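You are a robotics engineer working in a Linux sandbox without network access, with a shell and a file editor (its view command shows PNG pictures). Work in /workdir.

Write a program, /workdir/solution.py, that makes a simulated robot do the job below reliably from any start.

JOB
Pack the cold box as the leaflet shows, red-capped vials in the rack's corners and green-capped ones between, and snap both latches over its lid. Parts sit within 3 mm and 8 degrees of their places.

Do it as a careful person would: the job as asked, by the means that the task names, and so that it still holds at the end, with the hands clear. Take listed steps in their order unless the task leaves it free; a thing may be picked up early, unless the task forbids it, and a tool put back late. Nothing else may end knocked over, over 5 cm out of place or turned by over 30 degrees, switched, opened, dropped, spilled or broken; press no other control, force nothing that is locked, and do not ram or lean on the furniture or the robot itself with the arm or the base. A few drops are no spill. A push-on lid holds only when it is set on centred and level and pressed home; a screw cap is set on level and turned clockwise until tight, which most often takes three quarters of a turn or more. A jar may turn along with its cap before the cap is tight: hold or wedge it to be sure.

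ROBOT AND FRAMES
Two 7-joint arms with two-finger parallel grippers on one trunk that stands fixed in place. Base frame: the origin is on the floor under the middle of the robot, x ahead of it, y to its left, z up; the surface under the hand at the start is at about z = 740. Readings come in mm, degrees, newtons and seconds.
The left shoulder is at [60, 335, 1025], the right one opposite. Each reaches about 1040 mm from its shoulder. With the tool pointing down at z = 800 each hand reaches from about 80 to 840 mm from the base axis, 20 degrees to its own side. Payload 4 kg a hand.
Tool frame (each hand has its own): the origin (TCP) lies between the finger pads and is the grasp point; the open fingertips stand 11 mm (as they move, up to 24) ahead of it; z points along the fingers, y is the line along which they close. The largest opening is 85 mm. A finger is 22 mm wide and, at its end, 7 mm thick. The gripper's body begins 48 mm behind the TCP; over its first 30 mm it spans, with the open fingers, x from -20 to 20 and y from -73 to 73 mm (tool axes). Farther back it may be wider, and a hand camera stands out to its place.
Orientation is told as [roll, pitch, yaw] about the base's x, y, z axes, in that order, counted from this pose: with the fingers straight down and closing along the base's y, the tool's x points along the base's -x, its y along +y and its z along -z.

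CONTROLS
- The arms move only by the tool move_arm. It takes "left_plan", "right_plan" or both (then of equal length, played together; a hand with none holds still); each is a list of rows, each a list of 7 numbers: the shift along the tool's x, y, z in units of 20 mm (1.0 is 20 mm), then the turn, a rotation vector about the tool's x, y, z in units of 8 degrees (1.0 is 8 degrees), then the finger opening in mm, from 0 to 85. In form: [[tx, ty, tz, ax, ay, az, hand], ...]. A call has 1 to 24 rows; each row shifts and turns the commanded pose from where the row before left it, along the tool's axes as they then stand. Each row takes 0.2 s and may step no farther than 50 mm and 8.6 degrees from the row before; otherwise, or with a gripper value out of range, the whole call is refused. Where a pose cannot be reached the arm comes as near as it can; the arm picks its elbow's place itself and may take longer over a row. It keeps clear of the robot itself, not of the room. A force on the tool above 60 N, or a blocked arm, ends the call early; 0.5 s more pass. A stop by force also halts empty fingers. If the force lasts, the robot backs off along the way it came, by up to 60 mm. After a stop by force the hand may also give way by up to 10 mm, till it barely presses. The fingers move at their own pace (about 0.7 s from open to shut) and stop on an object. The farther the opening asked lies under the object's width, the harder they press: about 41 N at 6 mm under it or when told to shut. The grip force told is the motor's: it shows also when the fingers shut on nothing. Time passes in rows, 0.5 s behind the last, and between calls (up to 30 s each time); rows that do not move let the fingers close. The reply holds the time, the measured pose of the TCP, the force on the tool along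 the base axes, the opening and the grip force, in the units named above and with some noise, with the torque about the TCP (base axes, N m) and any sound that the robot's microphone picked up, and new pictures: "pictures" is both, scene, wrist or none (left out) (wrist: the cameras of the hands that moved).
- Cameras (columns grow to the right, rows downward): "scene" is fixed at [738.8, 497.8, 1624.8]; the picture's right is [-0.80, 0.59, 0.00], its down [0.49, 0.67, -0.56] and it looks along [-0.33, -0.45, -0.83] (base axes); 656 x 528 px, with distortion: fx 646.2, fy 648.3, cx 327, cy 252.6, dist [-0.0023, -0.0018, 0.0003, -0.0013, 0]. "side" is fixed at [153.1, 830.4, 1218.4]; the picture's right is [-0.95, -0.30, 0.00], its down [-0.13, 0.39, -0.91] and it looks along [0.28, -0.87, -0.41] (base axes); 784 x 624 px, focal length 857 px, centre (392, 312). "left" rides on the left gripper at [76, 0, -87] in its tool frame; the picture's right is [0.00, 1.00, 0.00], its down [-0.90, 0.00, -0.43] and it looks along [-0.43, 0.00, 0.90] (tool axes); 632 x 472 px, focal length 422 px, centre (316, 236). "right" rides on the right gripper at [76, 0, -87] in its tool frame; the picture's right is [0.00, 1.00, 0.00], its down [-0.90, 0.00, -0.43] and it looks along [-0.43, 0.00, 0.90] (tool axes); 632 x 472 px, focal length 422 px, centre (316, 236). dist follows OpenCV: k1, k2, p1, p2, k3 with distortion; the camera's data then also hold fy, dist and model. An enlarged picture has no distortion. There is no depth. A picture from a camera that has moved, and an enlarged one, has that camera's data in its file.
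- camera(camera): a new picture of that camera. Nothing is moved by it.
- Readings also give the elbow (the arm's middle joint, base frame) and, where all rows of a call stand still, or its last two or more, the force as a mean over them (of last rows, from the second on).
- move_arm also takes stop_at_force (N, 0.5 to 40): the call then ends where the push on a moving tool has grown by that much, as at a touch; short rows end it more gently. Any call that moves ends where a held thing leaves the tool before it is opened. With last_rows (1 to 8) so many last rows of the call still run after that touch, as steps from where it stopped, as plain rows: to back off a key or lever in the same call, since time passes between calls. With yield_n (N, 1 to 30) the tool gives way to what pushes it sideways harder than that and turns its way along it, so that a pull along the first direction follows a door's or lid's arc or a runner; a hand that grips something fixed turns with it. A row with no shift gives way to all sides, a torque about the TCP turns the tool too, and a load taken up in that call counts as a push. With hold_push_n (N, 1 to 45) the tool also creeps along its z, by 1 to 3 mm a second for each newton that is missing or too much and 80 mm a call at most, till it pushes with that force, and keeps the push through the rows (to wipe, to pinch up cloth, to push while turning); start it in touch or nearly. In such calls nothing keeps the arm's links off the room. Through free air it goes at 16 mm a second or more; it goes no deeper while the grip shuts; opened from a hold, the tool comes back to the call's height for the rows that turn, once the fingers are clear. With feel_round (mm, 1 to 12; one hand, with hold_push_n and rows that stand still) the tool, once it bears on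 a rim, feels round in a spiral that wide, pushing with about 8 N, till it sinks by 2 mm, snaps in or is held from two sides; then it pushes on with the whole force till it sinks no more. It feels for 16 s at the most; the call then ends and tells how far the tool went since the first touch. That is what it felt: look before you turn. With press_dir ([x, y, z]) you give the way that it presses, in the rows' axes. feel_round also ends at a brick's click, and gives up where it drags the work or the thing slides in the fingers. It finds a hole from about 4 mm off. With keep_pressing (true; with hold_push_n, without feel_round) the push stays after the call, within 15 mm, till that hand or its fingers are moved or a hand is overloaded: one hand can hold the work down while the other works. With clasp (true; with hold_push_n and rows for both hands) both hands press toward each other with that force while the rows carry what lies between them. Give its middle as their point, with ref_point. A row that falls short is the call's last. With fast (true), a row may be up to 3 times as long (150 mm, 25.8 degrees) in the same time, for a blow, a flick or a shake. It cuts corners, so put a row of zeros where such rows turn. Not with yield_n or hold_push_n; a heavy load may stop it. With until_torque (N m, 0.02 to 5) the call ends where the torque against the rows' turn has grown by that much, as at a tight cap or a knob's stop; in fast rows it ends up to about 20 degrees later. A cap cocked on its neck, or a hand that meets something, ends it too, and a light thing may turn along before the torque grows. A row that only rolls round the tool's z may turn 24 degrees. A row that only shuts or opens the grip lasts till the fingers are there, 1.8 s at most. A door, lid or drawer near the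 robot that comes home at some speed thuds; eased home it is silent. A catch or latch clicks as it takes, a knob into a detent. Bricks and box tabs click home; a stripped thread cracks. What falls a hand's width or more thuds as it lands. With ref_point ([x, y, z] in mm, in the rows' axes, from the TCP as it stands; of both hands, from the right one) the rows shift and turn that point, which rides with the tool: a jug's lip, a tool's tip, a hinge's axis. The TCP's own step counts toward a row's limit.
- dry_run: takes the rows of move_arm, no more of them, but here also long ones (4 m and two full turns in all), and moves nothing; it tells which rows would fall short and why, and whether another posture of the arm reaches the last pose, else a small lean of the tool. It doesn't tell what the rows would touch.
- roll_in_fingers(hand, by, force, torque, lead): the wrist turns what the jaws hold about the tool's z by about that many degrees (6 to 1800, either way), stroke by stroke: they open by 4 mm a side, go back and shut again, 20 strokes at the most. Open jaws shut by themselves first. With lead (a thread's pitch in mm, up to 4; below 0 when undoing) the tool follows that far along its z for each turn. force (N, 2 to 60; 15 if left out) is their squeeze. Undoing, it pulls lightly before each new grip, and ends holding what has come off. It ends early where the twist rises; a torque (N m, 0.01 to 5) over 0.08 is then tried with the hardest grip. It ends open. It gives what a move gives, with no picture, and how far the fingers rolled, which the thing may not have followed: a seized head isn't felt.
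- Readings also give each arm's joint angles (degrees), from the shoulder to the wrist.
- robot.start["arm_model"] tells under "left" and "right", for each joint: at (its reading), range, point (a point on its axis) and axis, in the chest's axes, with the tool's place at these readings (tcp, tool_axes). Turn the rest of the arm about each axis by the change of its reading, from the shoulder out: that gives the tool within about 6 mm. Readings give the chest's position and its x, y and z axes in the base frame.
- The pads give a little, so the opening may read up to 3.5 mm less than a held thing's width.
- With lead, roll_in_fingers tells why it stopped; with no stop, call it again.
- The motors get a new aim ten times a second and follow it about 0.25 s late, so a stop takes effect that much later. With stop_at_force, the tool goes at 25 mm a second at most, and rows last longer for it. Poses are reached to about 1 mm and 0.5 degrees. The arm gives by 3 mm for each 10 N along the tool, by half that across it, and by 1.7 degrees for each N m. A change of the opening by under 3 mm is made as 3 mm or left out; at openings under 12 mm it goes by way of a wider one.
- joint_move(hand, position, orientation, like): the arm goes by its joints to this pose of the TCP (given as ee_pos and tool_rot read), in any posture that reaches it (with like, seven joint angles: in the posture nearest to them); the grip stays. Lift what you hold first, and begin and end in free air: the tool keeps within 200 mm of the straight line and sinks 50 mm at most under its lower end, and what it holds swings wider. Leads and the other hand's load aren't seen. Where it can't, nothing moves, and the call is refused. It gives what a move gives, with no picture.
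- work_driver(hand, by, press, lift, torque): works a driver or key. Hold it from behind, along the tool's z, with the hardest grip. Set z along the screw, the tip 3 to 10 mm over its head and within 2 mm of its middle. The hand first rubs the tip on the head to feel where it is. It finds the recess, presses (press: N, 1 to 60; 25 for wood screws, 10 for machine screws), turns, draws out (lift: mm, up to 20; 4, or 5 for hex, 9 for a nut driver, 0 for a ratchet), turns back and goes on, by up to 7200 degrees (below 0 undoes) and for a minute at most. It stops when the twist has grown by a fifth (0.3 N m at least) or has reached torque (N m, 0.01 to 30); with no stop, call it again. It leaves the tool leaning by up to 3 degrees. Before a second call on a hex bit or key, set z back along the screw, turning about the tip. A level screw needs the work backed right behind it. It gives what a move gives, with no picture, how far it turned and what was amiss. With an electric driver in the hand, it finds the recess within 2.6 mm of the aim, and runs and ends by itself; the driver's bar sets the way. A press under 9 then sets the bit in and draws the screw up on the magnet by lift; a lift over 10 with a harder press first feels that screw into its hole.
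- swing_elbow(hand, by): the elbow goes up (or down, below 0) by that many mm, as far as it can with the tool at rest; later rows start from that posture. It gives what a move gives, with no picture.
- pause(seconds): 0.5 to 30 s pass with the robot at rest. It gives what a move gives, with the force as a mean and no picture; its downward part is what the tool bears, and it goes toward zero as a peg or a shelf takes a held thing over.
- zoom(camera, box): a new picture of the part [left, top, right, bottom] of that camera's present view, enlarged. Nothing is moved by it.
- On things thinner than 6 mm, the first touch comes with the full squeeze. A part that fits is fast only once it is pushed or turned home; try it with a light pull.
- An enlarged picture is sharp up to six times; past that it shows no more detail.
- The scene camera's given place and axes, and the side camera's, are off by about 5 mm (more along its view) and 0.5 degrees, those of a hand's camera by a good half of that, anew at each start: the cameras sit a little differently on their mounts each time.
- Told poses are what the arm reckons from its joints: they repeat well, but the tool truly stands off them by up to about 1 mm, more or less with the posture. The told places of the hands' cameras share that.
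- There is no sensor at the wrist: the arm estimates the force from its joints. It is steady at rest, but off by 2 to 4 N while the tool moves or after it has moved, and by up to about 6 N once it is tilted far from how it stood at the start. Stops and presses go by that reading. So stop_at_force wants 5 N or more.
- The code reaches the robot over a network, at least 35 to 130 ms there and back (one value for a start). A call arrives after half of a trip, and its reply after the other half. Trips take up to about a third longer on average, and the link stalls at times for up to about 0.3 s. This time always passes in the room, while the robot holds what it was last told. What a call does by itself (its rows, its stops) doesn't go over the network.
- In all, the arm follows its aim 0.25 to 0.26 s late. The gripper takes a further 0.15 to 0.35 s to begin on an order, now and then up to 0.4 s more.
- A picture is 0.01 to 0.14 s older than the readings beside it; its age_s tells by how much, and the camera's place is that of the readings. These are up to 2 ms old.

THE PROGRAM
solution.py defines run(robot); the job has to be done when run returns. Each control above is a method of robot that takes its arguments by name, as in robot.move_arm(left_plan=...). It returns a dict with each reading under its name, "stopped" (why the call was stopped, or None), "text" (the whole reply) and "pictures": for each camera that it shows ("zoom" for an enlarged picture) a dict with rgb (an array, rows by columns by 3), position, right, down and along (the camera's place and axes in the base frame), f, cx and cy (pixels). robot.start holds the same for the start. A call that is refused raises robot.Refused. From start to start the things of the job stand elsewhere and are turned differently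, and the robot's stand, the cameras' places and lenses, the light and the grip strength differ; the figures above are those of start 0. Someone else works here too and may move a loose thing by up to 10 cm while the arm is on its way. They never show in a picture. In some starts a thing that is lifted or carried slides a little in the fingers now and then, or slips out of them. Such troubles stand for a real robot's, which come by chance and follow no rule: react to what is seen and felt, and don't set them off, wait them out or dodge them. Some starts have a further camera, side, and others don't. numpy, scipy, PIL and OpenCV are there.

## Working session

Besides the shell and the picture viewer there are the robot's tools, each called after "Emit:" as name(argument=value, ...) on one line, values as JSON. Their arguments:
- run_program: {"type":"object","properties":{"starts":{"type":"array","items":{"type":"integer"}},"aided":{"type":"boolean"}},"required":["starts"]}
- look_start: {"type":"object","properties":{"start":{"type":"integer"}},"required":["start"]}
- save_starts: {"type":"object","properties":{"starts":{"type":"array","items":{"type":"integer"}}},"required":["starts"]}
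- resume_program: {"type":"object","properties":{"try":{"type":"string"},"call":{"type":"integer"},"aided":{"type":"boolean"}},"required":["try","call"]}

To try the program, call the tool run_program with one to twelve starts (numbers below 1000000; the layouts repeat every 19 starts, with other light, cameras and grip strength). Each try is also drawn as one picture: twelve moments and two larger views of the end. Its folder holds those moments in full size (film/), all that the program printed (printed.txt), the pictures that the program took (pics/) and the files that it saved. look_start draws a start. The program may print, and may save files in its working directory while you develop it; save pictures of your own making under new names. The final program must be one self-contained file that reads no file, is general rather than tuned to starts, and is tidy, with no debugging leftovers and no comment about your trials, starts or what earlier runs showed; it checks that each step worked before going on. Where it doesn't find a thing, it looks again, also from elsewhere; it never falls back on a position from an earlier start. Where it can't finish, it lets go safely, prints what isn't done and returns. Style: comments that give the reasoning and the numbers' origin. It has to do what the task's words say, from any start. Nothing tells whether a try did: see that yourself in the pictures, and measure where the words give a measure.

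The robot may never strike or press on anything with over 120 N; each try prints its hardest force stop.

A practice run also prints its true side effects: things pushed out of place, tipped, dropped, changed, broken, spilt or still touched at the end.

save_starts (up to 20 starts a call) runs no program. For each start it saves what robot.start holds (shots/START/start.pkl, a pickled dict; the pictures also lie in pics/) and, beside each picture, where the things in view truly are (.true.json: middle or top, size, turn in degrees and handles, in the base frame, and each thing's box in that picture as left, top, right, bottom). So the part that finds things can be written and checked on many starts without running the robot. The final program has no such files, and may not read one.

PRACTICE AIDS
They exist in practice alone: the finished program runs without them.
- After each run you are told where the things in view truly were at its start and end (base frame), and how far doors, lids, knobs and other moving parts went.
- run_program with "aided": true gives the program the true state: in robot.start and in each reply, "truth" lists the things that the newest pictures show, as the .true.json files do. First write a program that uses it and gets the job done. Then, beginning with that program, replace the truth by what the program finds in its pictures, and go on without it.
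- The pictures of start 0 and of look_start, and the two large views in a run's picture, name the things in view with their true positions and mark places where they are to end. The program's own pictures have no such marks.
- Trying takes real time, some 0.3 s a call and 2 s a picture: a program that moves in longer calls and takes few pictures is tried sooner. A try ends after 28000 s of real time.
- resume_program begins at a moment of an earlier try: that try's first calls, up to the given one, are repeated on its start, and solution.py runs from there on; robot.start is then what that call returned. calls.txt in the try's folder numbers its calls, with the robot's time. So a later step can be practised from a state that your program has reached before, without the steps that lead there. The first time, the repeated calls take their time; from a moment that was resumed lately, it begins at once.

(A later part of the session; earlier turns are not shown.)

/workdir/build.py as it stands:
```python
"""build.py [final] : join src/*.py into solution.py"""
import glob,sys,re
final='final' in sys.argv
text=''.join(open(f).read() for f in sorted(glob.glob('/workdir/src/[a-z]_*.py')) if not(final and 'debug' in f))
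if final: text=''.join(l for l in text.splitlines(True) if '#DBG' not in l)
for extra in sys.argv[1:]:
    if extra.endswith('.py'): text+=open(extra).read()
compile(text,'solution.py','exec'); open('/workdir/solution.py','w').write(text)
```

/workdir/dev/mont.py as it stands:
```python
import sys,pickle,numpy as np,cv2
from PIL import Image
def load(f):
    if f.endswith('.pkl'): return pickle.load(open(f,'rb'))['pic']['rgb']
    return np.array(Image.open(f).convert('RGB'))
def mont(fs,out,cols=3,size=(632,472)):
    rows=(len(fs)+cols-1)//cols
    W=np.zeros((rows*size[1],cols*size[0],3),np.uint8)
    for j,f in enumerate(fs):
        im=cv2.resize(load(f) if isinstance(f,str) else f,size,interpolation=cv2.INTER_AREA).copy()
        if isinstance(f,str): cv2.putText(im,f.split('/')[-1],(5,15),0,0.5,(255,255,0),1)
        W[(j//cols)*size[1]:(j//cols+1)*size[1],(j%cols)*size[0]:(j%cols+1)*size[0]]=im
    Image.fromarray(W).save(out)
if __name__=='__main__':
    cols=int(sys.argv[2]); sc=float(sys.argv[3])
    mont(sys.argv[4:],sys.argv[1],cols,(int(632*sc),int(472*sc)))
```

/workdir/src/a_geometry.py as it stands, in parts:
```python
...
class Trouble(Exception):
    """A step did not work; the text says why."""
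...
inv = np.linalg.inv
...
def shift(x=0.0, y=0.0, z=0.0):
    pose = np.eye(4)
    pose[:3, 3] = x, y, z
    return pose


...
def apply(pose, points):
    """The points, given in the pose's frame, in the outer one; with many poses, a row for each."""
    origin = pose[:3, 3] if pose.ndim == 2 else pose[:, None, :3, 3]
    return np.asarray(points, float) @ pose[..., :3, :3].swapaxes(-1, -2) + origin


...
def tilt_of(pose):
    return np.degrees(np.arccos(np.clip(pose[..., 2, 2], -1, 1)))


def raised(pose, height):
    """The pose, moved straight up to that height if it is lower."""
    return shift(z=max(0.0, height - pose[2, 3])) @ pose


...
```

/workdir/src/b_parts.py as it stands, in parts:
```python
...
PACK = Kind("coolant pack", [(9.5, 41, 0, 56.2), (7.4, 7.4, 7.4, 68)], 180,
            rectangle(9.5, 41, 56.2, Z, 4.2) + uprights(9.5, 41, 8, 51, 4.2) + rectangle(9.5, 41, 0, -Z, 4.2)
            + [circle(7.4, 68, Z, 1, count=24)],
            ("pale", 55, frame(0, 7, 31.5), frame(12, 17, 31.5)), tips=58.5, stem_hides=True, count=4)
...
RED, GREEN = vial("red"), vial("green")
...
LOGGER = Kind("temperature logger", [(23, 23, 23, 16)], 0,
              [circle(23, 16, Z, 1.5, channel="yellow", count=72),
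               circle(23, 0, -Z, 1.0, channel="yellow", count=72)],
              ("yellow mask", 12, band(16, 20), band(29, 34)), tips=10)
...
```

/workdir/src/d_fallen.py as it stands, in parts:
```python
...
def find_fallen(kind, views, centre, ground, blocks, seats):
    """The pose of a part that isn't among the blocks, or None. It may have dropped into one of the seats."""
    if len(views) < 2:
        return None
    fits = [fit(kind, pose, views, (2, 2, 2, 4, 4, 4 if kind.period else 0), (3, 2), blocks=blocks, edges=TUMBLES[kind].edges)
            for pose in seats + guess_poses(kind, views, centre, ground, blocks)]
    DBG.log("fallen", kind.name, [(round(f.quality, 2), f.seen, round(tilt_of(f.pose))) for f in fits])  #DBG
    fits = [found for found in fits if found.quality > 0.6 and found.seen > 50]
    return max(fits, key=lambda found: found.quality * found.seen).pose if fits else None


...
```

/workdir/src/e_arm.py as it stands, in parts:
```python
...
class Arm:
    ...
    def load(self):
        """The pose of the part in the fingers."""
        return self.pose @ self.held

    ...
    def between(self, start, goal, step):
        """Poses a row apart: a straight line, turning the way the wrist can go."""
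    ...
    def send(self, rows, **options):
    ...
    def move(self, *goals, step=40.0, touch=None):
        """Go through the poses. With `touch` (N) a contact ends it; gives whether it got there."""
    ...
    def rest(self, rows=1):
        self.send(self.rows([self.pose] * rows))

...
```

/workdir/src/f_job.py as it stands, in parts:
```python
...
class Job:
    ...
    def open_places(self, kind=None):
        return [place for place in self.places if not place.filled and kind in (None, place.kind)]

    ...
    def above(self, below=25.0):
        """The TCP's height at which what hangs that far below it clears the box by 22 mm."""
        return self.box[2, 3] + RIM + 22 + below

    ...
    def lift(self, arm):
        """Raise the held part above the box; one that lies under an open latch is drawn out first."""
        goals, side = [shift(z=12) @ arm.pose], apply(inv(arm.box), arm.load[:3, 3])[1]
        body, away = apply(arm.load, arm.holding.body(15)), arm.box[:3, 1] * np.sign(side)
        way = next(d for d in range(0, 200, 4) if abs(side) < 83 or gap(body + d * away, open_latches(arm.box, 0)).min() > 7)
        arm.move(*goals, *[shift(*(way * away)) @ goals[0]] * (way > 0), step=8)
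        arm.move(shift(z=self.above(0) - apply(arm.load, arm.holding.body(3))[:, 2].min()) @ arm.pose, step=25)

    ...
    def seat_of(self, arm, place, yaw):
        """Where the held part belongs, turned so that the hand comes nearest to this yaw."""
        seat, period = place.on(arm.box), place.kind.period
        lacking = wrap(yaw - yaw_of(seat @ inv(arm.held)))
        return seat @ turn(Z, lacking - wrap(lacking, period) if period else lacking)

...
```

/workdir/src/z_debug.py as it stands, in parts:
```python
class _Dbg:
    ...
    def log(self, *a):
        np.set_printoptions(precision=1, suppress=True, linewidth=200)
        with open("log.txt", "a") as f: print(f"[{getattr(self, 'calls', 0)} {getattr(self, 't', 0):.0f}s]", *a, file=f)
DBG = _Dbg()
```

```bash
cd /workdir; grep -H -E "left the (fingers|tool)" runs/0{14,15,16,17,18,19,20}_*/log.txt | sed -e 's/runs\///; s/\/log.txt//; s/(left hand): the held thing left the tool; the commanded pose is now the measured o//; s/(right hand): the held thing left the tool; the commanded pose is now the measured//' | cut -c1-190; cat dev/lib.py
```

```text
014_start4:[86 168s] STOP stopped in row 1 ne [] [358.8 261.4 849.8] [-0.7  0.8  0.7] 0.0
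014_start6:[62 127s] STOP stopped in row 1 ne [] [445.2 376.7 850.9] [-1.3 -3.3  1.6] 0.0
014_start6:[238 386s] STOP stopped in row 16  one [] [584.    4.2 940.3] [-2.   0.9  0.2] 0.0
015_start15:[385 592s] STOP stopped in row 5  one [] [ 530.4 -330.2  932.1] [ 2.   0.1 -3.2] 0.0
015_start17:[132 248s] STOP stopped in row 5 ne ['heard: thud'] [ 270.3 -114.   960.9] [-0.2 -1.  -0.6] 0.0
015_start18:[88 166s] STOP stopped in row 5 ne ['heard: thud'] [395.3 155.9 967.9] [ 0.8 -0.9  1.4] 0.0
015_start19:[382 596s] STOP stopped in row 8  one ['heard: thud'] [ 451.7 -100.8  916.4] [ 0.3 -0.8  0.4] 21.3
015_start21:[44 96s] STOP stopped in row 11 ne [] [388.1 165.4 968.9] [-1.  -0.2 -1.7] 0.0
016_start7:[376 614s] STOP stopped in row 2  one [] [ 299.3 -410.9  792.8] [-0.6 -0.1  0.3] 34.4
019_start14:[75 141s] STOP stopped in row 4  [] [294.9 271.1 937.6] [-0.4  1.3 -1.3] 0.0
019_start14:[75 141s] SETBACK the coolant pack left the fingers [294.9 271.1 937.6] [-137.2  241.2  189.1]
019_start6:[454 772s] STOP stopped in row 10  ['heard: thud'] [ 441.5 -130.7  928.1] [0.1 0.  0.3] 8.8
019_start6:[454 772s] SETBACK the temperature logger left the fingers [ 441.5 -130.7  928.1] [-141.1 -161.5  179.6]
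020_start1:[440 667s] STOP stopped in row 4   [] [ 462.4 -285.8  908.9] [ 0.7  0.6 -2.6] 10.7
020_start1:[440 667s] SETBACK the lid left the fingers [ 462.4 -285.8  908.9] [  16.4 -244.8  160.9]
020_start21:[316 498s] STOP stopped in row 6  ['heard: thud, thud'] [303.2  19.9 936.1] [ 0.4 -0.2 -0.9] 0.0
020_start21:[316 498s] SETBACK the green-capped vial left the fingers [303.2  19.9 936.1] [-172.3   90.3  187.2]
020_start6:[114 205s] STOP stopped in row 4  [] [445.3 377.8 923.1] [-0.9 -1.2 -0.7] 0.0
020_start6:[114 205s] SETBACK the coolant pack left the fingers [445.3 377.8 923.1] [-137.2  347.9  175.1]
020_start6:[139 253s] STOP stopped in row 5  ['heard: thud'] [446.2 377.3 967.7] [-1.3  0.3 -0.1] 0.0
020_start6:[139 253s] SETBACK the coolant pack left the fingers [446.2 377.3 967.7] [-136.2  347.4  219.7]
import glob,pickle,json,sys,time
sys.path.insert(0,'/workdir/dev')
for _f in sorted(glob.glob('/workdir/src/[a-z]_*.py')): exec(compile(open(_f).read(),_f,'exec'))
from mont import mont
np.set_printoptions(precision=2,suppress=True,linewidth=200)
def told(pic):
    T=np.eye(4); U,_,Vt=np.linalg.svd(np.array([pic['right'],pic['down'],pic['along']]).T); T[:3,:3]=U@Vt; T[:3,3]=pic['position']; return T
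def kept(f):
    d=pickle.load(open(f,'rb')); d['pic']['rgb']=cv2.imdecode(d['pic']['rgb'],1)
    return View(d['pic'],d['pose'],d['gains'],d['tool'],[Block(*b[:3],0) for b in d['blocks']]),dgrep: runs/017_*/log.txt: No such file or directory
grep: runs/018_*/log.txt: No such file or directory
```

```bash
cd /workdir; cat > dev/x_drop.py <<'E'

def run(robot, plain=run):
    """practice only: let parts fall on the way, and log where they truly are"""
    rng = np.random.default_rng(int(robot.start["pictures"]["left"]["rgb"].sum()) + 1)
    order = ["pack"] * 4 + ["rack"] + ["vial"] * 8 + ["cover", "logger", "lid"]
    weights = np.array([1.0] * 4 + [2.5] + [0.8] * 8 + [2.5, 2, 2])
    chosen = set(rng.choice(16, 4, replace=False, p=weights / weights.sum()).tolist())
    state = dict(kind=None, seen=set(), job=None)
    put, read, work = Job.put, Arm.read, Job.work
    def my_read(self, reply):
        read(self, reply)
        truth = reply.get("truth")
        if truth and state["job"] and state["job"].box is not None:
            for t in (truth["things"] if isinstance(truth, dict) else truth):
                key = (t["name"], *(np.round(np.array(t["centre"]) / 6)))
                if key not in state["seen"] and state["kind"] and (t.get("tilt", 0) > 5 or state["kind"].name in t["name"]) and not self.holding:
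                    DBG.log("TRUE", t["name"], apply(inv(state["job"].box), t["centre"]), "tilt", t.get("tilt"))
                state["seen"].add(key)
    def my_put(self, arm, place, yaw):
        state["job"] = self
        k = self.places.index(place)
        state["kind"] = None
        if k not in chosen: return put(self, arm, place, yaw)
        chosen.remove(k); kind = arm.holding
        hover = raised(self.seat_of(arm, place, yaw), self.above(0)) @ inv(arm.held)
        if rng.random() < 0.45:
            arm.move(shift(z=12) @ arm.pose, step=8)
            poses = arm.between(arm.pose, raised(arm.pose, hover[2, 3]), 25); i = int(rng.integers(1, len(poses)))
        else:
            self.lift(arm)
            poses = arm.between(arm.pose, hover, 30)[:21]; i = int(len(poses) * rng.uniform(0.0, 1.0))
        rows = arm.rows((poses + poses[-1:] * 3)[:i + 3])
        for r in rows[i:]: r[6] = float(min(85, arm.width + 10))
        arm.holding = None; arm.order = min(85, arm.width + 10)
        arm.send(rows); arm.rest(6)
        state["kind"] = kind
        DBG.log("LET FALL", kind.name, apply(inv(arm.box), arm.load[:3, 3]))
        raise Trouble(f"the {kind.name} was let fall")
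    def my_work(self):
        if self.setbacks >= 3 and self.open_places() and self.open_places()[0].kind in (RED, GREEN, PACK, LOGGER):
            place = self.open_places()[0]
            DBG.log("LOST", place.kind.name); print("LOST", place.kind.name)
            place.filled, self.setbacks = True, 0
        return work(self)
    Job.put, Arm.read, Job.work = my_put, my_read, my_work
    plain(robot)
E
python3 - <<'E'
p='/workdir/src/d_fallen.py'; s=open(p).read()
s=s.replace('[(round(f.quality, 2), f.seen, round(tilt_of(f.pose))) for f in fits])','" ".join(f"q{f.quality:.2f}/{f.seen}/t{tilt_of(f.pose):.0f}" for f in sorted(fits, key=lambda f: -f.quality * f.seen)[:4]))')
open(p,'w').write(s)
E
python3 build.py dev/x_drop.py; python3 -c "
import json,glob
print(json.load(open(glob.glob('/workdir/shots/0/pics/*scene*.true.json')[0]))) " | cut -c1-700
```

```text
{'time_s': 0.0, 'things': [{'name': 'blue cold box', 'centre': [525.0, 16.0, 805.0], 'size': [184.0, 166.0, 115.0], 'yaw': -89.0, 'tilt': 0, 'foot_top_z': [748.0, 863.0], 'box': [164, 190, 325, 361]}, {'name': 'coolant pack', 'centre': [385.0, 355.0, 782.0], 'size': [82.0, 19.0, 68.0], 'yaw': 1.0, 'tilt': 0, 'foot_top_z': [748.0, 816.0], 'box': [444, 374, 500, 430]}, {'name': 'coolant pack', 'centre': [385.0, 302.0, 782.0], 'size': [82.0, 19.0, 68.0], 'yaw': 1.0, 'tilt': 0, 'foot_top_z': [748.0, 816.0], 'box': [417, 345, 472, 401]}, {'name': 'coolant pack', 'centre': [386.0, 249.0, 782.0], 'size': [82.0, 19.0, 68.0], 'yaw': 1.0, 'tilt': 0, 'foot_top_z': [748.0, 816.0], 'box': [394, 318, 446,
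```

Emit:
run_program(starts=[2,3,4,7,8,9,10,12,13,15,16,17], aided=true)

```text
start 2: the program ran to its end; ended at 3172 s after 1214 calls; force stops 0; side effects: none; picture: runs/021_start2/film.png
truly, at the start (base frame, mm): blue cold box middle [475.0, -70.0, 805.0], turned -90.0 degrees; coolant pack middle [338.0, 269.0, 782.0], turned 0.0 degrees; coolant pack middle [338.0, 216.0, 782.0], turned 0.0 degrees; coolant pack middle [338.0, 163.0, 782.0], turned 0.0 degrees; coolant pack middle [338.0, 110.0, 782.0], turned 0.0 degrees; white vial rack middle [317.0, -71.0, 780.0], turned -90.0 degrees; red-capped vial middle [348.0, -155.0, 767.0], turned -140.0 degrees; green-capped vial middle [348.0, 15.0, 767.0], turned -140.0 degrees; red-capped vial middle [349.0, -200.0, 767.0], turned -100.0 degrees; green-capped vial middle [348.0, 60.0, 767.0], turned -100.0 degrees; green-capped vial middle [303.0, 14.0, 767.0], turned -60.0 degrees; red-capped vial middle [303.0, -156.0, 767.0], turned -60.0 degrees; green-capped vial middle [303.0, 59.0, 767.0], turned -20.0 degrees; red-capped vial middle [298.0, -220.0, 767.0], turned 65.0 degrees; grey inner cover middle [491.0, 231.0, 754.0], turned 65.0 degrees; yellow temperature logger middle [309.0, -385.0, 756.0], turned -44.0 degrees
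truly, at the end (base frame, mm): blue cold box middle [475.0, -70.0, 805.0], turned -90.0 degrees; coolant pack middle [476.0, -124.0, 798.0], turned 1.0 degrees; coolant pack middle [422.0, -71.0, 798.0], turned -90.0 degrees; coolant pack middle [529.0, -70.0, 798.0], turned 90.0 degrees; coolant pack middle [476.0, -17.0, 798.0], turned -180.0 degrees; white vial rack middle [475.0, -70.0, 796.0], turned -180.0 degrees; red-capped vial middle [500.0, -45.0, 787.0], turned -78.0 degrees; green-capped vial middle [500.0, -70.0, 787.0], turned 151.0 degrees; red-capped vial middle [450.0, -45.0, 787.0], turned -54.0 degrees; green-capped vial middle [475.0, -95.0, 787.0], turned -150.0 degrees; green-capped vial middle [474.0, -45.0, 787.0], turned 104.0 degrees; red-capped vial middle [450.0, -95.0, 787.0], turned -105.0 degrees; green-capped vial middle [450.0, -70.0, 787.0], turned 70.0 degrees; red-capped vial middle [499.0, -95.0, 787.0], turned 109.0 degrees; grey inner cover middle [476.0, -71.0, 841.0], turned 90.0 degrees; yellow temperature logger middle [476.0, -70.0, 847.0], turned -82.0 degrees
Setback: the coolant pack was let fall
Setback: the coolant pack left the fingers
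Setback: the coolant pack left the fingers
Setback: the coolant pack left the fingers
Setback: the vial rack was let fall
Setback: the green-capped vial was let fall
Setback: the green-capped vial was let fall
Setback: no green-capped vial stands within reach
Setback: no green-capped vial stands within reach

start 3: the program ran to its end; ended at 1380 s after 685 calls; force stops 0; side effects: cold green on the floor; picture: runs/021_start3/film.png
truly, at the start (base frame, mm): blue cold box middle [538.0, 8.0, 805.0], turned -90.0 degrees; coolant pack middle [398.0, 348.0, 782.0], turned 0.0 degrees; coolant pack middle [399.0, 295.0, 782.0], turned 0.0 degrees; coolant pack middle [399.0, 242.0, 782.0], turned 0.0 degrees; coolant pack middle [399.0, 189.0, 782.0], turned 0.0 degrees; white vial rack middle [380.0, 7.0, 780.0], turned -90.0 degrees; red-capped vial middle [411.0, -77.0, 767.0], turned -140.0 degrees; green-capped vial middle [410.0, 93.0, 767.0], turned -140.0 degrees; red-capped vial middle [411.0, -122.0, 767.0], turned -100.0 degrees; green-capped vial middle [410.0, 138.0, 767.0], turned -100.0 degrees; green-capped vial middle [365.0, 92.0, 767.0], turned -60.0 degrees; red-capped vial middle [366.0, -78.0, 767.0], turned -60.0 degrees; green-capped vial middle [365.0, 137.0, 767.0], turned -20.0 degrees; red-capped vial middle [366.0, -123.0, 767.0], turned -20.0 degrees; grey inner cover middle [565.0, 286.0, 754.0], turned -155.0 degrees; yellow temperature logger middle [358.0, -249.0, 756.0], turned 144.0 degrees
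truly, at the end (base frame, mm): blue cold box middle [538.0, 8.0, 805.0], turned -90.0 degrees; coolant pack middle [538.0, -45.0, 798.0], turned 1.0 degrees; coolant pack middle [484.0, 8.0, 798.0], turned -89.0 degrees; coolant pack middle [591.0, 8.0, 798.0], turned 90.0 degrees; coolant pack middle [537.0, 61.0, 798.0], turned -180.0 degrees; white vial rack middle [537.0, 9.0, 796.0], turned -90.0 degrees; red-capped vial middle [562.0, 34.0, 787.0], turned -78.0 degrees; green-capped vial middle [562.0, 9.0, 787.0], turned -98.0 degrees; red-capped vial middle [512.0, 34.0, 787.0], turned -87.0 degrees; green-capped vial middle [537.0, 33.0, 787.0], turned 35.0 degrees; green-capped vial middle [512.0, 9.0, 787.0], turned -151.0 degrees; red-capped vial middle [512.0, -17.0, 787.0], turned -105.0 degrees; green-capped vial middle [351.0, 367.0, 8.0], turned 153.0 degrees; red-capped vial middle [563.0, -16.0, 787.0], turned -154.0 degrees; grey inner cover middle [537.0, 9.0, 841.0], turned -180.0 degrees; yellow temperature logger middle [538.0, 9.0, 847.0], turned 165.0 degrees
Setback: the coolant pack was let fall
Setback: the green-capped vial was let fall
Setback: no green-capped vial stands within reach
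Setback: no green-capped vial stands within reach
LOST green-capped vial
Setback: the temperature logger was let fall
Setback: the lid was let fall

start 4: the program ran to its end; ended at 965 s after 559 calls; force stops 0; side effects: none; picture: runs/021_start4/film.png
truly, at the start (base frame, mm): blue cold box middle [483.0, 64.0, 805.0], turned -93.0 degrees; coolant pack middle [367.0, 412.0, 782.0], turned -3.0 degrees; coolant pack middle [364.0, 359.0, 782.0], turned -3.0 degrees; coolant pack middle [361.0, 306.0, 782.0], turned -3.0 degrees; coolant pack middle [358.0, 253.0, 782.0], turned -3.0 degrees; white vial rack middle [326.0, 74.0, 780.0], turned -93.0 degrees; red-capped vial middle [352.0, -13.0, 767.0], turned -143.0 degrees; green-capped vial middle [362.0, 157.0, 767.0], turned -143.0 degrees; red-capped vial middle [336.0, -57.0, 767.0], turned 98.0 degrees; green-capped vial middle [365.0, 202.0, 767.0], turned -103.0 degrees; green-capped vial middle [317.0, 160.0, 767.0], turned -63.0 degrees; red-capped vial middle [291.0, 10.0, 767.0], turned 129.0 degrees; green-capped vial middle [320.0, 204.0, 767.0], turned -23.0 degrees; red-capped vial middle [304.0, -55.0, 767.0], turned -23.0 degrees; grey inner cover middle [537.0, 381.0, 754.0], turned -79.0 degrees; yellow temperature logger middle [300.0, -199.0, 756.0], turned -89.0 degrees
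truly, at the end (base frame, mm): blue cold box middle [483.0, 64.0, 805.0], turned -93.0 degrees; coolant pack middle [481.0, 11.0, 798.0], turned -3.0 degrees; coolant pack middle [430.0, 67.0, 798.0], turned -94.0 degrees; coolant pack middle [537.0, 61.0, 798.0], turned 86.0 degrees; coolant pack middle [487.0, 118.0, 798.0], turned 177.0 degrees; white vial rack middle [484.0, 65.0, 796.0], turned -94.0 degrees; red-capped vial middle [510.0, 89.0, 787.0], turned 177.0 degrees; green-capped vial middle [509.0, 64.0, 787.0], turned -103.0 degrees; red-capped vial middle [460.0, 92.0, 787.0], turned 51.0 degrees; green-capped vial middle [485.0, 90.0, 787.0], turned 26.0 degrees; green-capped vial middle [459.0, 66.0, 787.0], turned -157.0 degrees; red-capped vial middle [457.0, 42.0, 787.0], turned 105.0 degrees; green-capped vial middle [482.0, 40.0, 787.0], turned -29.0 degrees; red-capped vial middle [507.0, 38.0, 787.0], turned -163.0 degrees; grey inner cover middle [483.0, 64.0, 841.0], turned -94.0 degrees; yellow temperature logger middle [482.0, 65.0, 847.0], turned -88.0 degrees
Setback: the red-capped vial was let fall
Setback: the red-capped vial was let fall
Setback: the red-capped vial was let fall
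Setback: the lid was let fall
Setback: the lid left the fingers

start 7: the program ran to its end; ended at 1692 s after 874 calls; force stops 0; side effects: none; picture: runs/021_start7/film.png
truly, at the start (base frame, mm): blue cold box middle [482.0, -120.0, 805.0], turned -90.0 degrees; coolant pack middle [345.0, 220.0, 782.0], turned 0.0 degrees; coolant pack middle [345.0, 167.0, 782.0], turned 0.0 degrees; coolant pack middle [345.0, 114.0, 782.0], turned 0.0 degrees; coolant pack middle [345.0, 61.0, 782.0], turned 0.0 degrees; white vial rack middle [324.0, -120.0, 780.0], turned -90.0 degrees; red-capped vial middle [364.0, -215.0, 767.0], turned -33.0 degrees; green-capped vial middle [374.0, -34.0, 767.0], turned -53.0 degrees; red-capped vial middle [355.0, -250.0, 767.0], turned -100.0 degrees; green-capped vial middle [355.0, 10.0, 767.0], turned -100.0 degrees; green-capped vial middle [310.0, -35.0, 767.0], turned -60.0 degrees; red-capped vial middle [319.0, -199.0, 767.0], turned -6.0 degrees; green-capped vial middle [310.0, 10.0, 767.0], turned -20.0 degrees; red-capped vial middle [310.0, -250.0, 767.0], turned -20.0 degrees; grey inner cover middle [481.0, 73.0, 754.0], turned -70.0 degrees; yellow temperature logger middle [299.0, -411.0, 756.0], turned -110.0 degrees
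truly, at the end (base frame, mm): blue cold box middle [482.0, -120.0, 805.0], turned -90.0 degrees; coolant pack middle [482.0, -173.0, 798.0], turned 0.0 degrees; coolant pack middle [429.0, -119.0, 798.0], turned -90.0 degrees; coolant pack middle [536.0, -120.0, 798.0], turned 90.0 degrees; coolant pack middle [481.0, -66.0, 798.0], turned -180.0 degrees; white vial rack middle [481.0, -119.0, 796.0], turned -90.0 degrees; red-capped vial middle [506.0, -94.0, 787.0], turned -64.0 degrees; green-capped vial middle [506.0, -119.0, 787.0], turned -39.0 degrees; red-capped vial middle [456.0, -144.0, 787.0], turned 154.0 degrees; green-capped vial middle [482.0, -94.0, 787.0], turned 34.0 degrees; green-capped vial middle [456.0, -119.0, 787.0], turned -153.0 degrees; red-capped vial middle [456.0, -94.0, 787.0], turned 36.0 degrees; green-capped vial middle [481.0, -143.0, 787.0], turned -44.0 degrees; red-capped vial middle [506.0, -144.0, 787.0], turned -157.0 degrees; grey inner cover middle [482.0, -120.0, 841.0], turned -90.0 degrees; yellow temperature logger middle [392.0, -282.0, 756.0], turned -85.0 degrees
Setback: the coolant pack left the fingers
Setback: the coolant pack was let fall
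Setback: the vial rack was let fall
Setback: the green-capped vial was let fall
Setback: the temperature logger was let fall
Setback: the temperature logger could not be taken
Setback: the temperature logger could not be taken
LOST temperature logger

start 8: the program ran to its end; ended at 3225 s after 733 calls; force stops 0; side effects: none; picture: runs/021_start8/film.png
truly, at the start (base frame, mm): blue cold box middle [482.0, -20.0, 805.0], turned -90.0 degrees; coolant pack middle [345.0, 320.0, 782.0], turned 0.0 degrees; coolant pack middle [345.0, 267.0, 782.0], turned 0.0 degrees; coolant pack middle [345.0, 214.0, 782.0], turned 0.0 degrees; coolant pack middle [345.0, 161.0, 782.0], turned 0.0 degrees; white vial rack middle [324.0, -20.0, 780.0], turned -90.0 degrees; red-capped vial middle [355.0, -105.0, 767.0], turned -140.0 degrees; green-capped vial middle [355.0, 65.0, 767.0], turned -140.0 degrees; red-capped vial middle [355.0, -150.0, 767.0], turned -100.0 degrees; green-capped vial middle [355.0, 110.0, 767.0], turned -100.0 degrees; green-capped vial middle [304.0, 77.0, 767.0], turned -127.0 degrees; red-capped vial middle [310.0, -105.0, 767.0], turned -60.0 degrees; green-capped vial middle [310.0, 110.0, 767.0], turned -20.0 degrees; red-capped vial middle [310.0, -150.0, 767.0], turned -20.0 degrees; grey inner cover middle [507.0, 264.0, 754.0], turned 139.0 degrees; yellow temperature logger middle [287.0, -231.0, 756.0], turned -71.0 degrees
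truly, at the end (base frame, mm): blue cold box middle [482.0, -20.0, 805.0], turned -90.0 degrees; coolant pack middle [482.0, -74.0, 798.0], turned -180.0 degrees; coolant pack middle [428.0, -20.0, 798.0], turned -90.0 degrees; coolant pack middle [536.0, -19.0, 798.0], turned 90.0 degrees; coolant pack middle [481.0, 34.0, 798.0], turned -180.0 degrees; white vial rack middle [406.0, -20.0, 895.0], turned -90.0 degrees; red-capped vial middle [355.0, -105.0, 767.0], turned -140.0 degrees; green-capped vial middle [355.0, 65.0, 767.0], turned -140.0 degrees; red-capped vial middle [355.0, -150.0, 767.0], turned -100.0 degrees; green-capped vial middle [355.0, 110.0, 767.0], turned -100.0 degrees; green-capped vial middle [304.0, 77.0, 767.0], turned -127.0 degrees; red-capped vial middle [310.0, -105.0, 767.0], turned -60.0 degrees; green-capped vial middle [310.0, 110.0, 767.0], turned -20.0 degrees; red-capped vial middle [310.0, -150.0, 767.0], turned -20.0 degrees; grey inner cover middle [507.0, 264.0, 754.0], turned 139.0 degrees; yellow temperature logger middle [287.0, -231.0, 756.0], turned -71.0 degrees
Setback: the coolant pack was let fall
Setback: the coolant pack was let fall
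Setback: the vial rack was let fall
Setback: no vial rack stands within reach
Setback: no vial rack stands within reach
Setback: no vial rack stands within reach
Setback: no vial rack stands within reach
Not done: vial rack, red-capped vial, red-capped vial, red-capped vial, red-capped vial, green-capped vial, green-capped vial, green-capped vial, green-capped vial, inner cover, temperature logger, lid, right latch, left latch

start 9: the program ran to its end; ended at 3187 s after 1220 calls; force stops 0; side effects: cold green is still touched; picture: runs/021_start9/film.png
truly, at the start (base frame, mm): blue cold box middle [480.0, -73.0, 805.0], turned -89.0 degrees; coolant pack middle [339.0, 266.0, 782.0], turned 1.0 degrees; coolant pack middle [340.0, 213.0, 782.0], turned 1.0 degrees; coolant pack middle [340.0, 160.0, 782.0], turned 1.0 degrees; coolant pack middle [341.0, 107.0, 782.0], turned 1.0 degrees; white vial rack middle [322.0, -74.0, 780.0], turned -89.0 degrees; red-capped vial middle [354.0, -159.0, 767.0], turned -139.0 degrees; green-capped vial middle [352.0, 11.0, 767.0], turned -139.0 degrees; red-capped vial middle [355.0, -204.0, 767.0], turned -99.0 degrees; green-capped vial middle [351.0, 56.0, 767.0], turned -99.0 degrees; green-capped vial middle [295.0, -4.0, 767.0], turned -88.0 degrees; red-capped vial middle [294.0, -163.0, 767.0], turned -160.0 degrees; green-capped vial middle [297.0, 68.0, 767.0], turned 113.0 degrees; red-capped vial middle [310.0, -205.0, 767.0], turned -19.0 degrees; grey inner cover middle [517.0, 137.0, 754.0], turned -18.0 degrees; yellow temperature logger middle [346.0, -355.0, 756.0], turned -105.0 degrees
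truly, at the end (base frame, mm): blue cold box middle [480.0, -71.0, 805.0], turned -90.0 degrees; coolant pack middle [480.0, -124.0, 798.0], turned 0.0 degrees; coolant pack middle [427.0, -72.0, 798.0], turned -90.0 degrees; coolant pack middle [533.0, -70.0, 798.0], turned 90.0 degrees; coolant pack middle [480.0, -17.0, 798.0], turned -180.0 degrees; white vial rack middle [480.0, -71.0, 796.0], turned 1.0 degrees; red-capped vial middle [506.0, -46.0, 787.0], turned -167.0 degrees; green-capped vial middle [505.0, -71.0, 787.0], turned -80.0 degrees; red-capped vial middle [455.0, -46.0, 787.0], turned -86.0 degrees; green-capped vial middle [480.0, -46.0, 787.0], turned 63.0 degrees; green-capped vial middle [325.0, -131.0, 903.0], turned -147.0 degrees; red-capped vial middle [456.0, -97.0, 787.0], turned 155.0 degrees; green-capped vial middle [456.0, -72.0, 787.0], turned 25.0 degrees; red-capped vial middle [506.0, -97.0, 787.0], turned 175.0 degrees; grey inner cover middle [517.0, 137.0, 754.0], turned -18.0 degrees; yellow temperature logger middle [346.0, -355.0, 756.0], turned -105.0 degrees
Setback: the vial rack was let fall
Setback: the red-capped vial was let fall
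Setback: the green-capped vial was let fall
Setback: the green-capped vial was let fall
Setback: no green-capped vial stands within reach
Setback: the right arm fell short of its aim
Setback: the right arm fell short of its aim
LOST green-capped vial
Setback: the right arm fell short of its aim
Setback: the right arm fell short of its aim
Setback: the right arm fell short of its aim
Setback: the right arm fell short of its aim
Setback: the right arm fell short of its aim
Could not stand back: the right arm fell short of its aim
Not done: inner cover, temperature logger, lid, right latch, left latch

start 10: the program ran to its end; ended at 1589 s after 744 calls; force stops 0; side effects: cold green broken; picture: runs/021_start10/film.png
truly, at the start (base frame, mm): blue cold box middle [622.0, 8.0, 805.0], turned -88.0 degrees; coolant pack middle [474.0, 343.0, 782.0], turned 2.0 degrees; coolant pack middle [476.0, 290.0, 782.0], turned 2.0 degrees; coolant pack middle [478.0, 238.0, 782.0], turned 2.0 degrees; coolant pack middle [479.0, 185.0, 782.0], turned 2.0 degrees; white vial rack middle [464.0, 3.0, 780.0], turned -88.0 degrees; red-capped vial middle [498.0, -81.0, 767.0], turned -138.0 degrees; green-capped vial middle [489.0, 79.0, 767.0], turned -47.0 degrees; red-capped vial middle [491.0, -141.0, 767.0], turned 8.0 degrees; green-capped vial middle [491.0, 134.0, 767.0], turned -98.0 degrees; green-capped vial middle [447.0, 87.0, 767.0], turned -58.0 degrees; red-capped vial middle [453.0, -82.0, 767.0], turned -58.0 degrees; green-capped vial middle [446.0, 132.0, 767.0], turned -18.0 degrees; red-capped vial middle [455.0, -127.0, 767.0], turned -18.0 degrees; grey inner cover middle [657.0, 321.0, 754.0], turned 20.0 degrees; yellow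 temperature logger middle [477.0, -283.0, 756.0], turned 174.0 degrees
truly, at the end (base frame, mm): blue cold box middle [622.0, 8.0, 805.0], turned -88.0 degrees; coolant pack middle [677.0, 10.0, 798.0], turned 92.0 degrees; coolant pack middle [624.0, -46.0, 798.0], turned 2.0 degrees; coolant pack middle [569.0, 6.0, 798.0], turned 92.0 degrees; coolant pack middle [621.0, 62.0, 798.0], turned -178.0 degrees; white vial rack middle [622.0, 7.0, 796.0], turned -88.0 degrees; red-capped vial middle [646.0, 33.0, 787.0], turned -106.0 degrees; green-capped vial middle [648.0, 8.0, 787.0], turned 0.0 degrees; red-capped vial middle [598.0, -18.0, 787.0], turned -94.0 degrees; green-capped vial middle [622.0, 32.0, 787.0], turned 116.0 degrees; green-capped vial middle [597.0, 7.0, 787.0], turned -148.0 degrees; red-capped vial middle [596.0, 31.0, 787.0], turned -14.0 degrees; green-capped vial middle [-7866.0, 16560.0, -60001.0], turned 58.0 degrees; red-capped vial middle [648.0, -17.0, 787.0], turned -151.0 degrees; grey inner cover middle [622.0, 8.0, 841.0], turned 2.0 degrees; yellow temperature logger middle [622.0, 8.0, 847.0], turned 129.0 degrees
Setback: the coolant pack was let fall
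Setback: the green-capped vial was let fall
Setback: no green-capped vial stands within reach
Setback: no green-capped vial stands within reach
LOST green-capped vial
Setback: the inner cover was let fall
Setback: the lid was let fall

start 12: the program ran to its end; ended at 3100 s after 971 calls; force stops 0; side effects: none; picture: runs/021_start12/film.png
truly, at the start (base frame, mm): blue cold box middle [529.0, 83.0, 805.0], turned -88.0 degrees; coolant pack middle [378.0, 417.0, 782.0], turned 2.0 degrees; coolant pack middle [381.0, 364.0, 782.0], turned 2.0 degrees; coolant pack middle [383.0, 311.0, 782.0], turned 2.0 degrees; coolant pack middle [385.0, 258.0, 782.0], turned 2.0 degrees; white vial rack middle [371.0, 77.0, 780.0], turned -88.0 degrees; red-capped vial middle [406.0, -7.0, 767.0], turned -138.0 degrees; green-capped vial middle [399.0, 163.0, 767.0], turned -138.0 degrees; red-capped vial middle [408.0, -52.0, 767.0], turned -98.0 degrees; green-capped vial middle [397.0, 208.0, 767.0], turned -98.0 degrees; green-capped vial middle [341.0, 168.0, 767.0], turned 90.0 degrees; red-capped vial middle [361.0, -9.0, 767.0], turned -58.0 degrees; green-capped vial middle [352.0, 206.0, 767.0], turned -18.0 degrees; red-capped vial middle [363.0, -54.0, 767.0], turned -18.0 degrees; grey inner cover middle [582.0, 392.0, 754.0], turned -19.0 degrees; yellow temperature logger middle [375.0, -176.0, 756.0], turned 168.0 degrees
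truly, at the end (base frame, mm): blue cold box middle [529.0, 83.0, 805.0], turned -88.0 degrees; coolant pack middle [530.0, 29.0, 798.0], turned 2.0 degrees; coolant pack middle [475.0, 81.0, 798.0], turned -88.0 degrees; coolant pack middle [583.0, 85.0, 798.0], turned 92.0 degrees; coolant pack middle [528.0, 136.0, 798.0], turned -178.0 degrees; white vial rack middle [529.0, 83.0, 796.0], turned 3.0 degrees; red-capped vial middle [552.0, 109.0, 787.0], turned -70.0 degrees; green-capped vial middle [553.0, 84.0, 787.0], turned -77.0 degrees; red-capped vial middle [503.0, 107.0, 787.0], turned -80.0 degrees; green-capped vial middle [528.0, 108.0, 787.0], turned 117.0 degrees; green-capped vial middle [503.0, 82.0, 787.0], turned 3.0 degrees; red-capped vial middle [505.0, 57.0, 787.0], turned -102.0 degrees; green-capped vial middle [530.0, 58.0, 787.0], turned -26.0 degrees; red-capped vial middle [555.0, 60.0, 787.0], turned -150.0 degrees; grey inner cover middle [529.0, 83.0, 841.0], turned 3.0 degrees; yellow temperature logger middle [529.0, 83.0, 847.0], turned 168.0 degrees
Setback: the coolant pack was let fall
Setback: the vial rack was let fall
Setback: the green-capped vial was let fall
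Setback: the inner cover left the fingers
Setback: the lid was let fall
Setback: no lid stands within reach
Setback: no lid stands within reach
Setback: no lid stands within reach
Setback: no lid stands within reach
Could not stand back: the right arm fell short of its aim
Not done: lid, right latch, left latch

start 13: the program ran to its end; ended at 3137 s after 1093 calls; force stops 0; side effects: none; picture: runs/021_start13/film.png
truly, at the start (base frame, mm): blue cold box middle [482.0, -20.0, 805.0], turned -90.0 degrees; coolant pack middle [345.0, 320.0, 782.0], turned 0.0 degrees; coolant pack middle [345.0, 267.0, 782.0], turned 0.0 degrees; coolant pack middle [345.0, 214.0, 782.0], turned 0.0 degrees; coolant pack middle [345.0, 161.0, 782.0], turned 0.0 degrees; white vial rack middle [324.0, -20.0, 780.0], turned -90.0 degrees; red-capped vial middle [355.0, -105.0, 767.0], turned -140.0 degrees; green-capped vial middle [366.0, 54.0, 767.0], turned 131.0 degrees; red-capped vial middle [355.0, -150.0, 767.0], turned -100.0 degrees; green-capped vial middle [369.0, 120.0, 767.0], turned 106.0 degrees; green-capped vial middle [310.0, 65.0, 767.0], turned -60.0 degrees; red-capped vial middle [310.0, -105.0, 767.0], turned -60.0 degrees; green-capped vial middle [310.0, 110.0, 767.0], turned -20.0 degrees; red-capped vial middle [310.0, -150.0, 767.0], turned -20.0 degrees; grey inner cover middle [488.0, 259.0, 754.0], turned -28.0 degrees; yellow temperature logger middle [295.0, -216.0, 756.0], turned 43.0 degrees
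truly, at the end (base frame, mm): blue cold box middle [483.0, -20.0, 805.0], turned -90.0 degrees; coolant pack middle [483.0, -73.0, 798.0], turned 0.0 degrees; coolant pack middle [428.0, -20.0, 798.0], turned 90.0 degrees; coolant pack middle [482.0, 34.0, 798.0], turned 0.0 degrees; coolant pack middle [536.0, -20.0, 798.0], turned -90.0 degrees; white vial rack middle [483.0, -19.0, 796.0], turned -90.0 degrees; red-capped vial middle [509.0, 5.0, 787.0], turned -79.0 degrees; green-capped vial middle [508.0, -20.0, 787.0], turned 116.0 degrees; red-capped vial middle [458.0, 6.0, 787.0], turned -87.0 degrees; green-capped vial middle [484.0, 6.0, 787.0], turned -75.0 degrees; green-capped vial middle [459.0, -19.0, 791.0], turned -89.0 degrees; red-capped vial middle [458.0, -44.0, 787.0], turned -106.0 degrees; green-capped vial middle [483.0, -44.0, 787.0], turned -26.0 degrees; red-capped vial middle [509.0, -45.0, 787.0], turned -154.0 degrees; grey inner cover middle [483.0, -20.0, 841.0], turned 0.0 degrees; yellow temperature logger middle [483.0, -20.0, 847.0], turned 26.0 degrees
Setback: the coolant pack left the fingers
Setback: the coolant pack was let fall
Setback: the coolant pack was let fall
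Setback: the green-capped vial was let fall
Setback: the green-capped vial did not go in
Setback: the green-capped vial did not go in
LOST green-capped vial
Setback: the temperature logger was let fall

start 15: the program did not end by itself; ended at 277 s after 125 calls; force stops 0; side effects: none; picture: runs/021_start15/film.png
truly, at the start (base frame, mm): blue cold box middle [527.0, -75.0, 805.0], turned -89.0 degrees; coolant pack middle [382.0, 262.0, 782.0], turned 1.0 degrees; coolant pack middle [383.0, 209.0, 782.0], turned 1.0 degrees; coolant pack middle [385.0, 156.0, 782.0], turned 1.0 degrees; coolant pack middle [386.0, 103.0, 782.0], turned 1.0 degrees; white vial rack middle [369.0, -78.0, 780.0], turned -89.0 degrees; red-capped vial middle [402.0, -163.0, 767.0], turned -139.0 degrees; green-capped vial middle [398.0, 7.0, 767.0], turned -139.0 degrees; red-capped vial middle [403.0, -208.0, 767.0], turned -99.0 degrees; green-capped vial middle [415.0, 53.0, 767.0], turned -33.0 degrees; green-capped vial middle [353.0, 6.0, 767.0], turned -59.0 degrees; red-capped vial middle [360.0, -145.0, 767.0], turned 27.0 degrees; green-capped vial middle [352.0, 51.0, 767.0], turned -19.0 degrees; red-capped vial middle [358.0, -209.0, 767.0], turned -19.0 degrees; grey inner cover middle [558.0, 152.0, 754.0], turned 33.0 degrees; yellow temperature logger middle [344.0, -273.0, 756.0], turned 2.0 degrees
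truly, at the end (base frame, mm): blue cold box middle [528.0, -75.0, 805.0], turned -89.0 degrees; coolant pack middle [382.0, 262.0, 782.0], turned 1.0 degrees; coolant pack middle [383.0, 209.0, 782.0], turned 1.0 degrees; coolant pack middle [501.0, 249.0, 757.0], turned 1.0 degrees; coolant pack middle [526.0, -21.0, 798.0], turned -179.0 degrees; white vial rack middle [369.0, -78.0, 780.0], turned -89.0 degrees; red-capped vial middle [402.0, -163.0, 767.0], turned -139.0 degrees; green-capped vial middle [398.0, 7.0, 767.0], turned -139.0 degrees; red-capped vial middle [403.0, -208.0, 767.0], turned -99.0 degrees; green-capped vial middle [333.0, 16.0, 756.0], turned -66.0 degrees; green-capped vial middle [353.0, 6.0, 767.0], turned -59.0 degrees; red-capped vial middle [360.0, -145.0, 767.0], turned 27.0 degrees; green-capped vial middle [351.0, 53.0, 767.0], turned -24.0 degrees; red-capped vial middle [358.0, -209.0, 767.0], turned -19.0 degrees; grey inner cover middle [558.0, 152.0, 754.0], turned 33.0 degrees; yellow temperature logger middle [344.0, -273.0, 756.0], turned 2.0 degrees
Setback: the coolant pack was let fall

start 16: the program ran to its end; ended at 3153 s after 723 calls; force stops 0; side effects: none; picture: runs/021_start16/film.png
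truly, at the start (base frame, mm): blue cold box middle [533.0, 4.0, 805.0], turned -91.0 degrees; coolant pack middle [402.0, 346.0, 782.0], turned -1.0 degrees; coolant pack middle [401.0, 293.0, 782.0], turned -1.0 degrees; coolant pack middle [400.0, 240.0, 782.0], turned -1.0 degrees; coolant pack middle [399.0, 187.0, 782.0], turned -1.0 degrees; white vial rack middle [375.0, 7.0, 780.0], turned -91.0 degrees; red-capped vial middle [405.0, -79.0, 767.0], turned -141.0 degrees; green-capped vial middle [397.0, 87.0, 767.0], turned 172.0 degrees; red-capped vial middle [404.0, -124.0, 767.0], turned -101.0 degrees; green-capped vial middle [408.0, 136.0, 767.0], turned -101.0 degrees; green-capped vial middle [363.0, 92.0, 767.0], turned -61.0 degrees; red-capped vial middle [360.0, -78.0, 767.0], turned -61.0 degrees; green-capped vial middle [363.0, 137.0, 767.0], turned -21.0 degrees; red-capped vial middle [359.0, -123.0, 767.0], turned -21.0 degrees; grey inner cover middle [575.0, 260.0, 754.0], turned 112.0 degrees; yellow temperature logger middle [341.0, -226.0, 756.0], turned 123.0 degrees
truly, at the end (base frame, mm): blue cold box middle [533.0, 4.0, 805.0], turned -91.0 degrees; coolant pack middle [532.0, -49.0, 798.0], turned -1.0 degrees; coolant pack middle [479.0, 5.0, 798.0], turned -91.0 degrees; coolant pack middle [587.0, 3.0, 798.0], turned 89.0 degrees; coolant pack middle [535.0, 58.0, 798.0], turned 179.0 degrees; white vial rack middle [488.0, 134.0, 787.0], turned 29.0 degrees; red-capped vial middle [405.0, -79.0, 767.0], turned -141.0 degrees; green-capped vial middle [397.0, 87.0, 767.0], turned 172.0 degrees; red-capped vial middle [404.0, -124.0, 767.0], turned -101.0 degrees; green-capped vial middle [408.0, 136.0, 767.0],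 turned -101.0 degrees; green-capped vial middle [363.0, 92.0, 767.0], turned -61.0 degrees; red-capped vial middle [360.0, -78.0, 767.0], turned -61.0 degrees; green-capped vial middle [363.0, 137.0, 767.0], turned -21.0 degrees; red-capped vial middle [359.0, -123.0, 767.0], turned -21.0 degrees; grey inner cover middle [575.0, 260.0, 754.0], turned 112.0 degrees; yellow temperature logger middle [341.0, -226.0, 756.0], turned 123.0 degrees
Setback: the coolant pack was let fall
Setback: the coolant pack was let fall
Setback: the vial rack was let fall
Setback: no vial rack stands within reach
Setback: no vial rack stands within reach
Setback: no vial rack stands within reach
Setback: no vial rack stands within reach
Not done: vial rack, red-capped vial, red-capped vial, red-capped vial, red-capped vial, green-capped vial, green-capped vial, green-capped vial, green-capped vial, inner cover, temperature logger, lid, right latch, left latch

start 17: the program ran to its end; ended at 2621 s after 929 calls; force stops 0; side effects: cold red broken; picture: runs/021_start17/film.png
truly, at the start (base frame, mm): blue cold box middle [428.0, -109.0, 805.0], turned -88.0 degrees; coolant pack middle [280.0, 226.0, 782.0], turned 2.0 degrees; coolant pack middle [282.0, 173.0, 782.0], turned 2.0 degrees; coolant pack middle [284.0, 120.0, 782.0], turned 2.0 degrees; coolant pack middle [285.0, 67.0, 782.0], turned 2.0 degrees; white vial rack middle [270.0, -114.0, 780.0], turned -88.0 degrees; red-capped vial middle [320.0, -200.0, 767.0], turned 92.0 degrees; green-capped vial middle [298.0, -28.0, 767.0], turned -138.0 degrees; red-capped vial middle [306.0, -243.0, 767.0], turned -98.0 degrees; green-capped vial middle [309.0, 5.0, 767.0], turned 92.0 degrees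; green-capped vial middle [254.0, -30.0, 767.0], turned -58.0 degrees; red-capped vial middle [259.0, -200.0, 767.0], turned -58.0 degrees; green-capped vial middle [252.0, 15.0, 767.0], turned -18.0 degrees; red-capped vial middle [261.0, -245.0, 767.0], turned -18.0 degrees; grey inner cover middle [422.0, 206.0, 754.0], turned 26.0 degrees; yellow temperature logger middle [308.0, -397.0, 756.0], turned 135.0 degrees
truly, at the end (base frame, mm): blue cold box middle [428.0, -109.0, 805.0], turned -88.0 degrees; coolant pack middle [430.0, -163.0, 798.0], turned -178.0 degrees; coolant pack middle [375.0, -111.0, 798.0], turned -88.0 degrees; coolant pack middle [483.0, -108.0, 798.0], turned 92.0 degrees; coolant pack middle [426.0, -55.0, 798.0], turned -178.0 degrees; white vial rack middle [429.0, -109.0, 796.0], turned -88.0 degrees; red-capped vial middle [453.0, -83.0, 787.0], turned 165.0 degrees; green-capped vial middle [454.0, -108.0, 787.0], turned -167.0 degrees; red-capped vial middle [403.0, -85.0, 787.0], turned -83.0 degrees; green-capped vial middle [428.0, -84.0, 787.0], turned -84.0 degrees; green-capped vial middle [404.0, -110.0, 787.0], turned -149.0 degrees; red-capped vial middle [-8032.0, 15455.0, -59995.0], turned -78.0 degrees; green-capped vial middle [429.0, -134.0, 787.0], turned -17.0 degrees; red-capped vial middle [405.0, -135.0, 787.0], turned -74.0 degrees; grey inner cover middle [428.0, -109.0, 841.0], turned 2.0 degrees; yellow temperature logger middle [428.0, -109.0, 847.0], turned 107.0 degrees
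Setback: the red-capped vial was let fall
Setback: no red-capped vial stands within reach
Setback: no red-capped vial stands within reach
Setback: no red-capped vial stands within reach
LOST red-capped vial
Setback: the inner cover was let fall
Setback: the temperature logger was let fall
Setback: the lid was let fall
Setback: the lid left the fingers
```

```bash
cd /workdir; cat runs/021_start15/printed.txt | tail -5; tail -12 runs/021_start15/log.txt | cut -c1-220; tail -3 runs/021_start15/calls.txt | cut -c1-200; ls -la --time-style=full-iso runs/021_start15 | tail -8
```

```text
Setback: the coolant pack was let fall
[98 193s] STRAY coolant pack left [455.4  47.3 757.3] [-69.5 123.    9.5] 89
[98 193s] grasps 30 w56 r4.0 m0 3.6| w56 r4.0 m0 3.6| w56 r4.0 m0 3.5| w56 r4.1 m0 3.4| w56 r4.3 m0 3.4|
[98 193s] berths 18 10.0
[99 193s] dry every row is in reach
[99 193s] aside coolant pack w 56.2 open 65 up [-1. -0. -0.] lean 11 to [-20.  358.4   9.5] 11
[103 232s] settled 2 [-0.3  0.2  0.1] [-0.2 -0.  -0. ]
[104 234s] down [0.5 0.8 0.1 0.2 0.  0. ] [ 0.7 -0.1  0.4]
[106 237s] closed 56.4 56.2 [0.8 1.  0.7]
[109 241s] load 0.4 82 SLID [-0.2 -0.6  0.  -1.  -0.6 -0.2] [0.94, 78.0, 83.0, 0.23] 56.4
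[113 255s] STOP stopped in row 8 (left hand): the force on the tool changed by as much as was asked; the commanded p [] [464.9 254.5 774.7] [1.  1.  0.5] 56.4
[114 256s] set down [-1.2  0.2  0.3  0.1 -0.  -0.1] [0.9 0.7 0.7]
[123 276s] elbow left -24 [ 21.  23.  13.  93.  -2.  65. -92.]
123 274.3 s move_arm
124 276.2 s swing_elbow
125 277.0 s move_arm
-rw-r--r--  1 agent agent  382544 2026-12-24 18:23:15.312642229 +0000 v025_stray.pkl
-rw-r--r--  1 agent agent  384197 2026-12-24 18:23:15.336682276 +0000 v026_stray.pkl
-rw-r--r--  1 agent agent  390334 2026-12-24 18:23:15.357491281 +0000 v027_stray.pkl
-rw-r--r--  1 agent agent  338327 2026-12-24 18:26:15.027562501 +0000 v028_aside.pkl
-rw-r--r--  1 agent agent  334058 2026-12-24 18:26:34.310159143 +0000 v029_down.pkl
-rw-r--r--  1 agent agent  338424 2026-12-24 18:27:12.678687637 +0000 v030_stray.pkl
-rw-r--r--  1 agent agent  343454 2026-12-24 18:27:12.742687640 +0000 v031_stray.pkl
-rw-r--r--  1 agent agent  352784 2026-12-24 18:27:12.795418909 +0000 v032_stray.pkl
```

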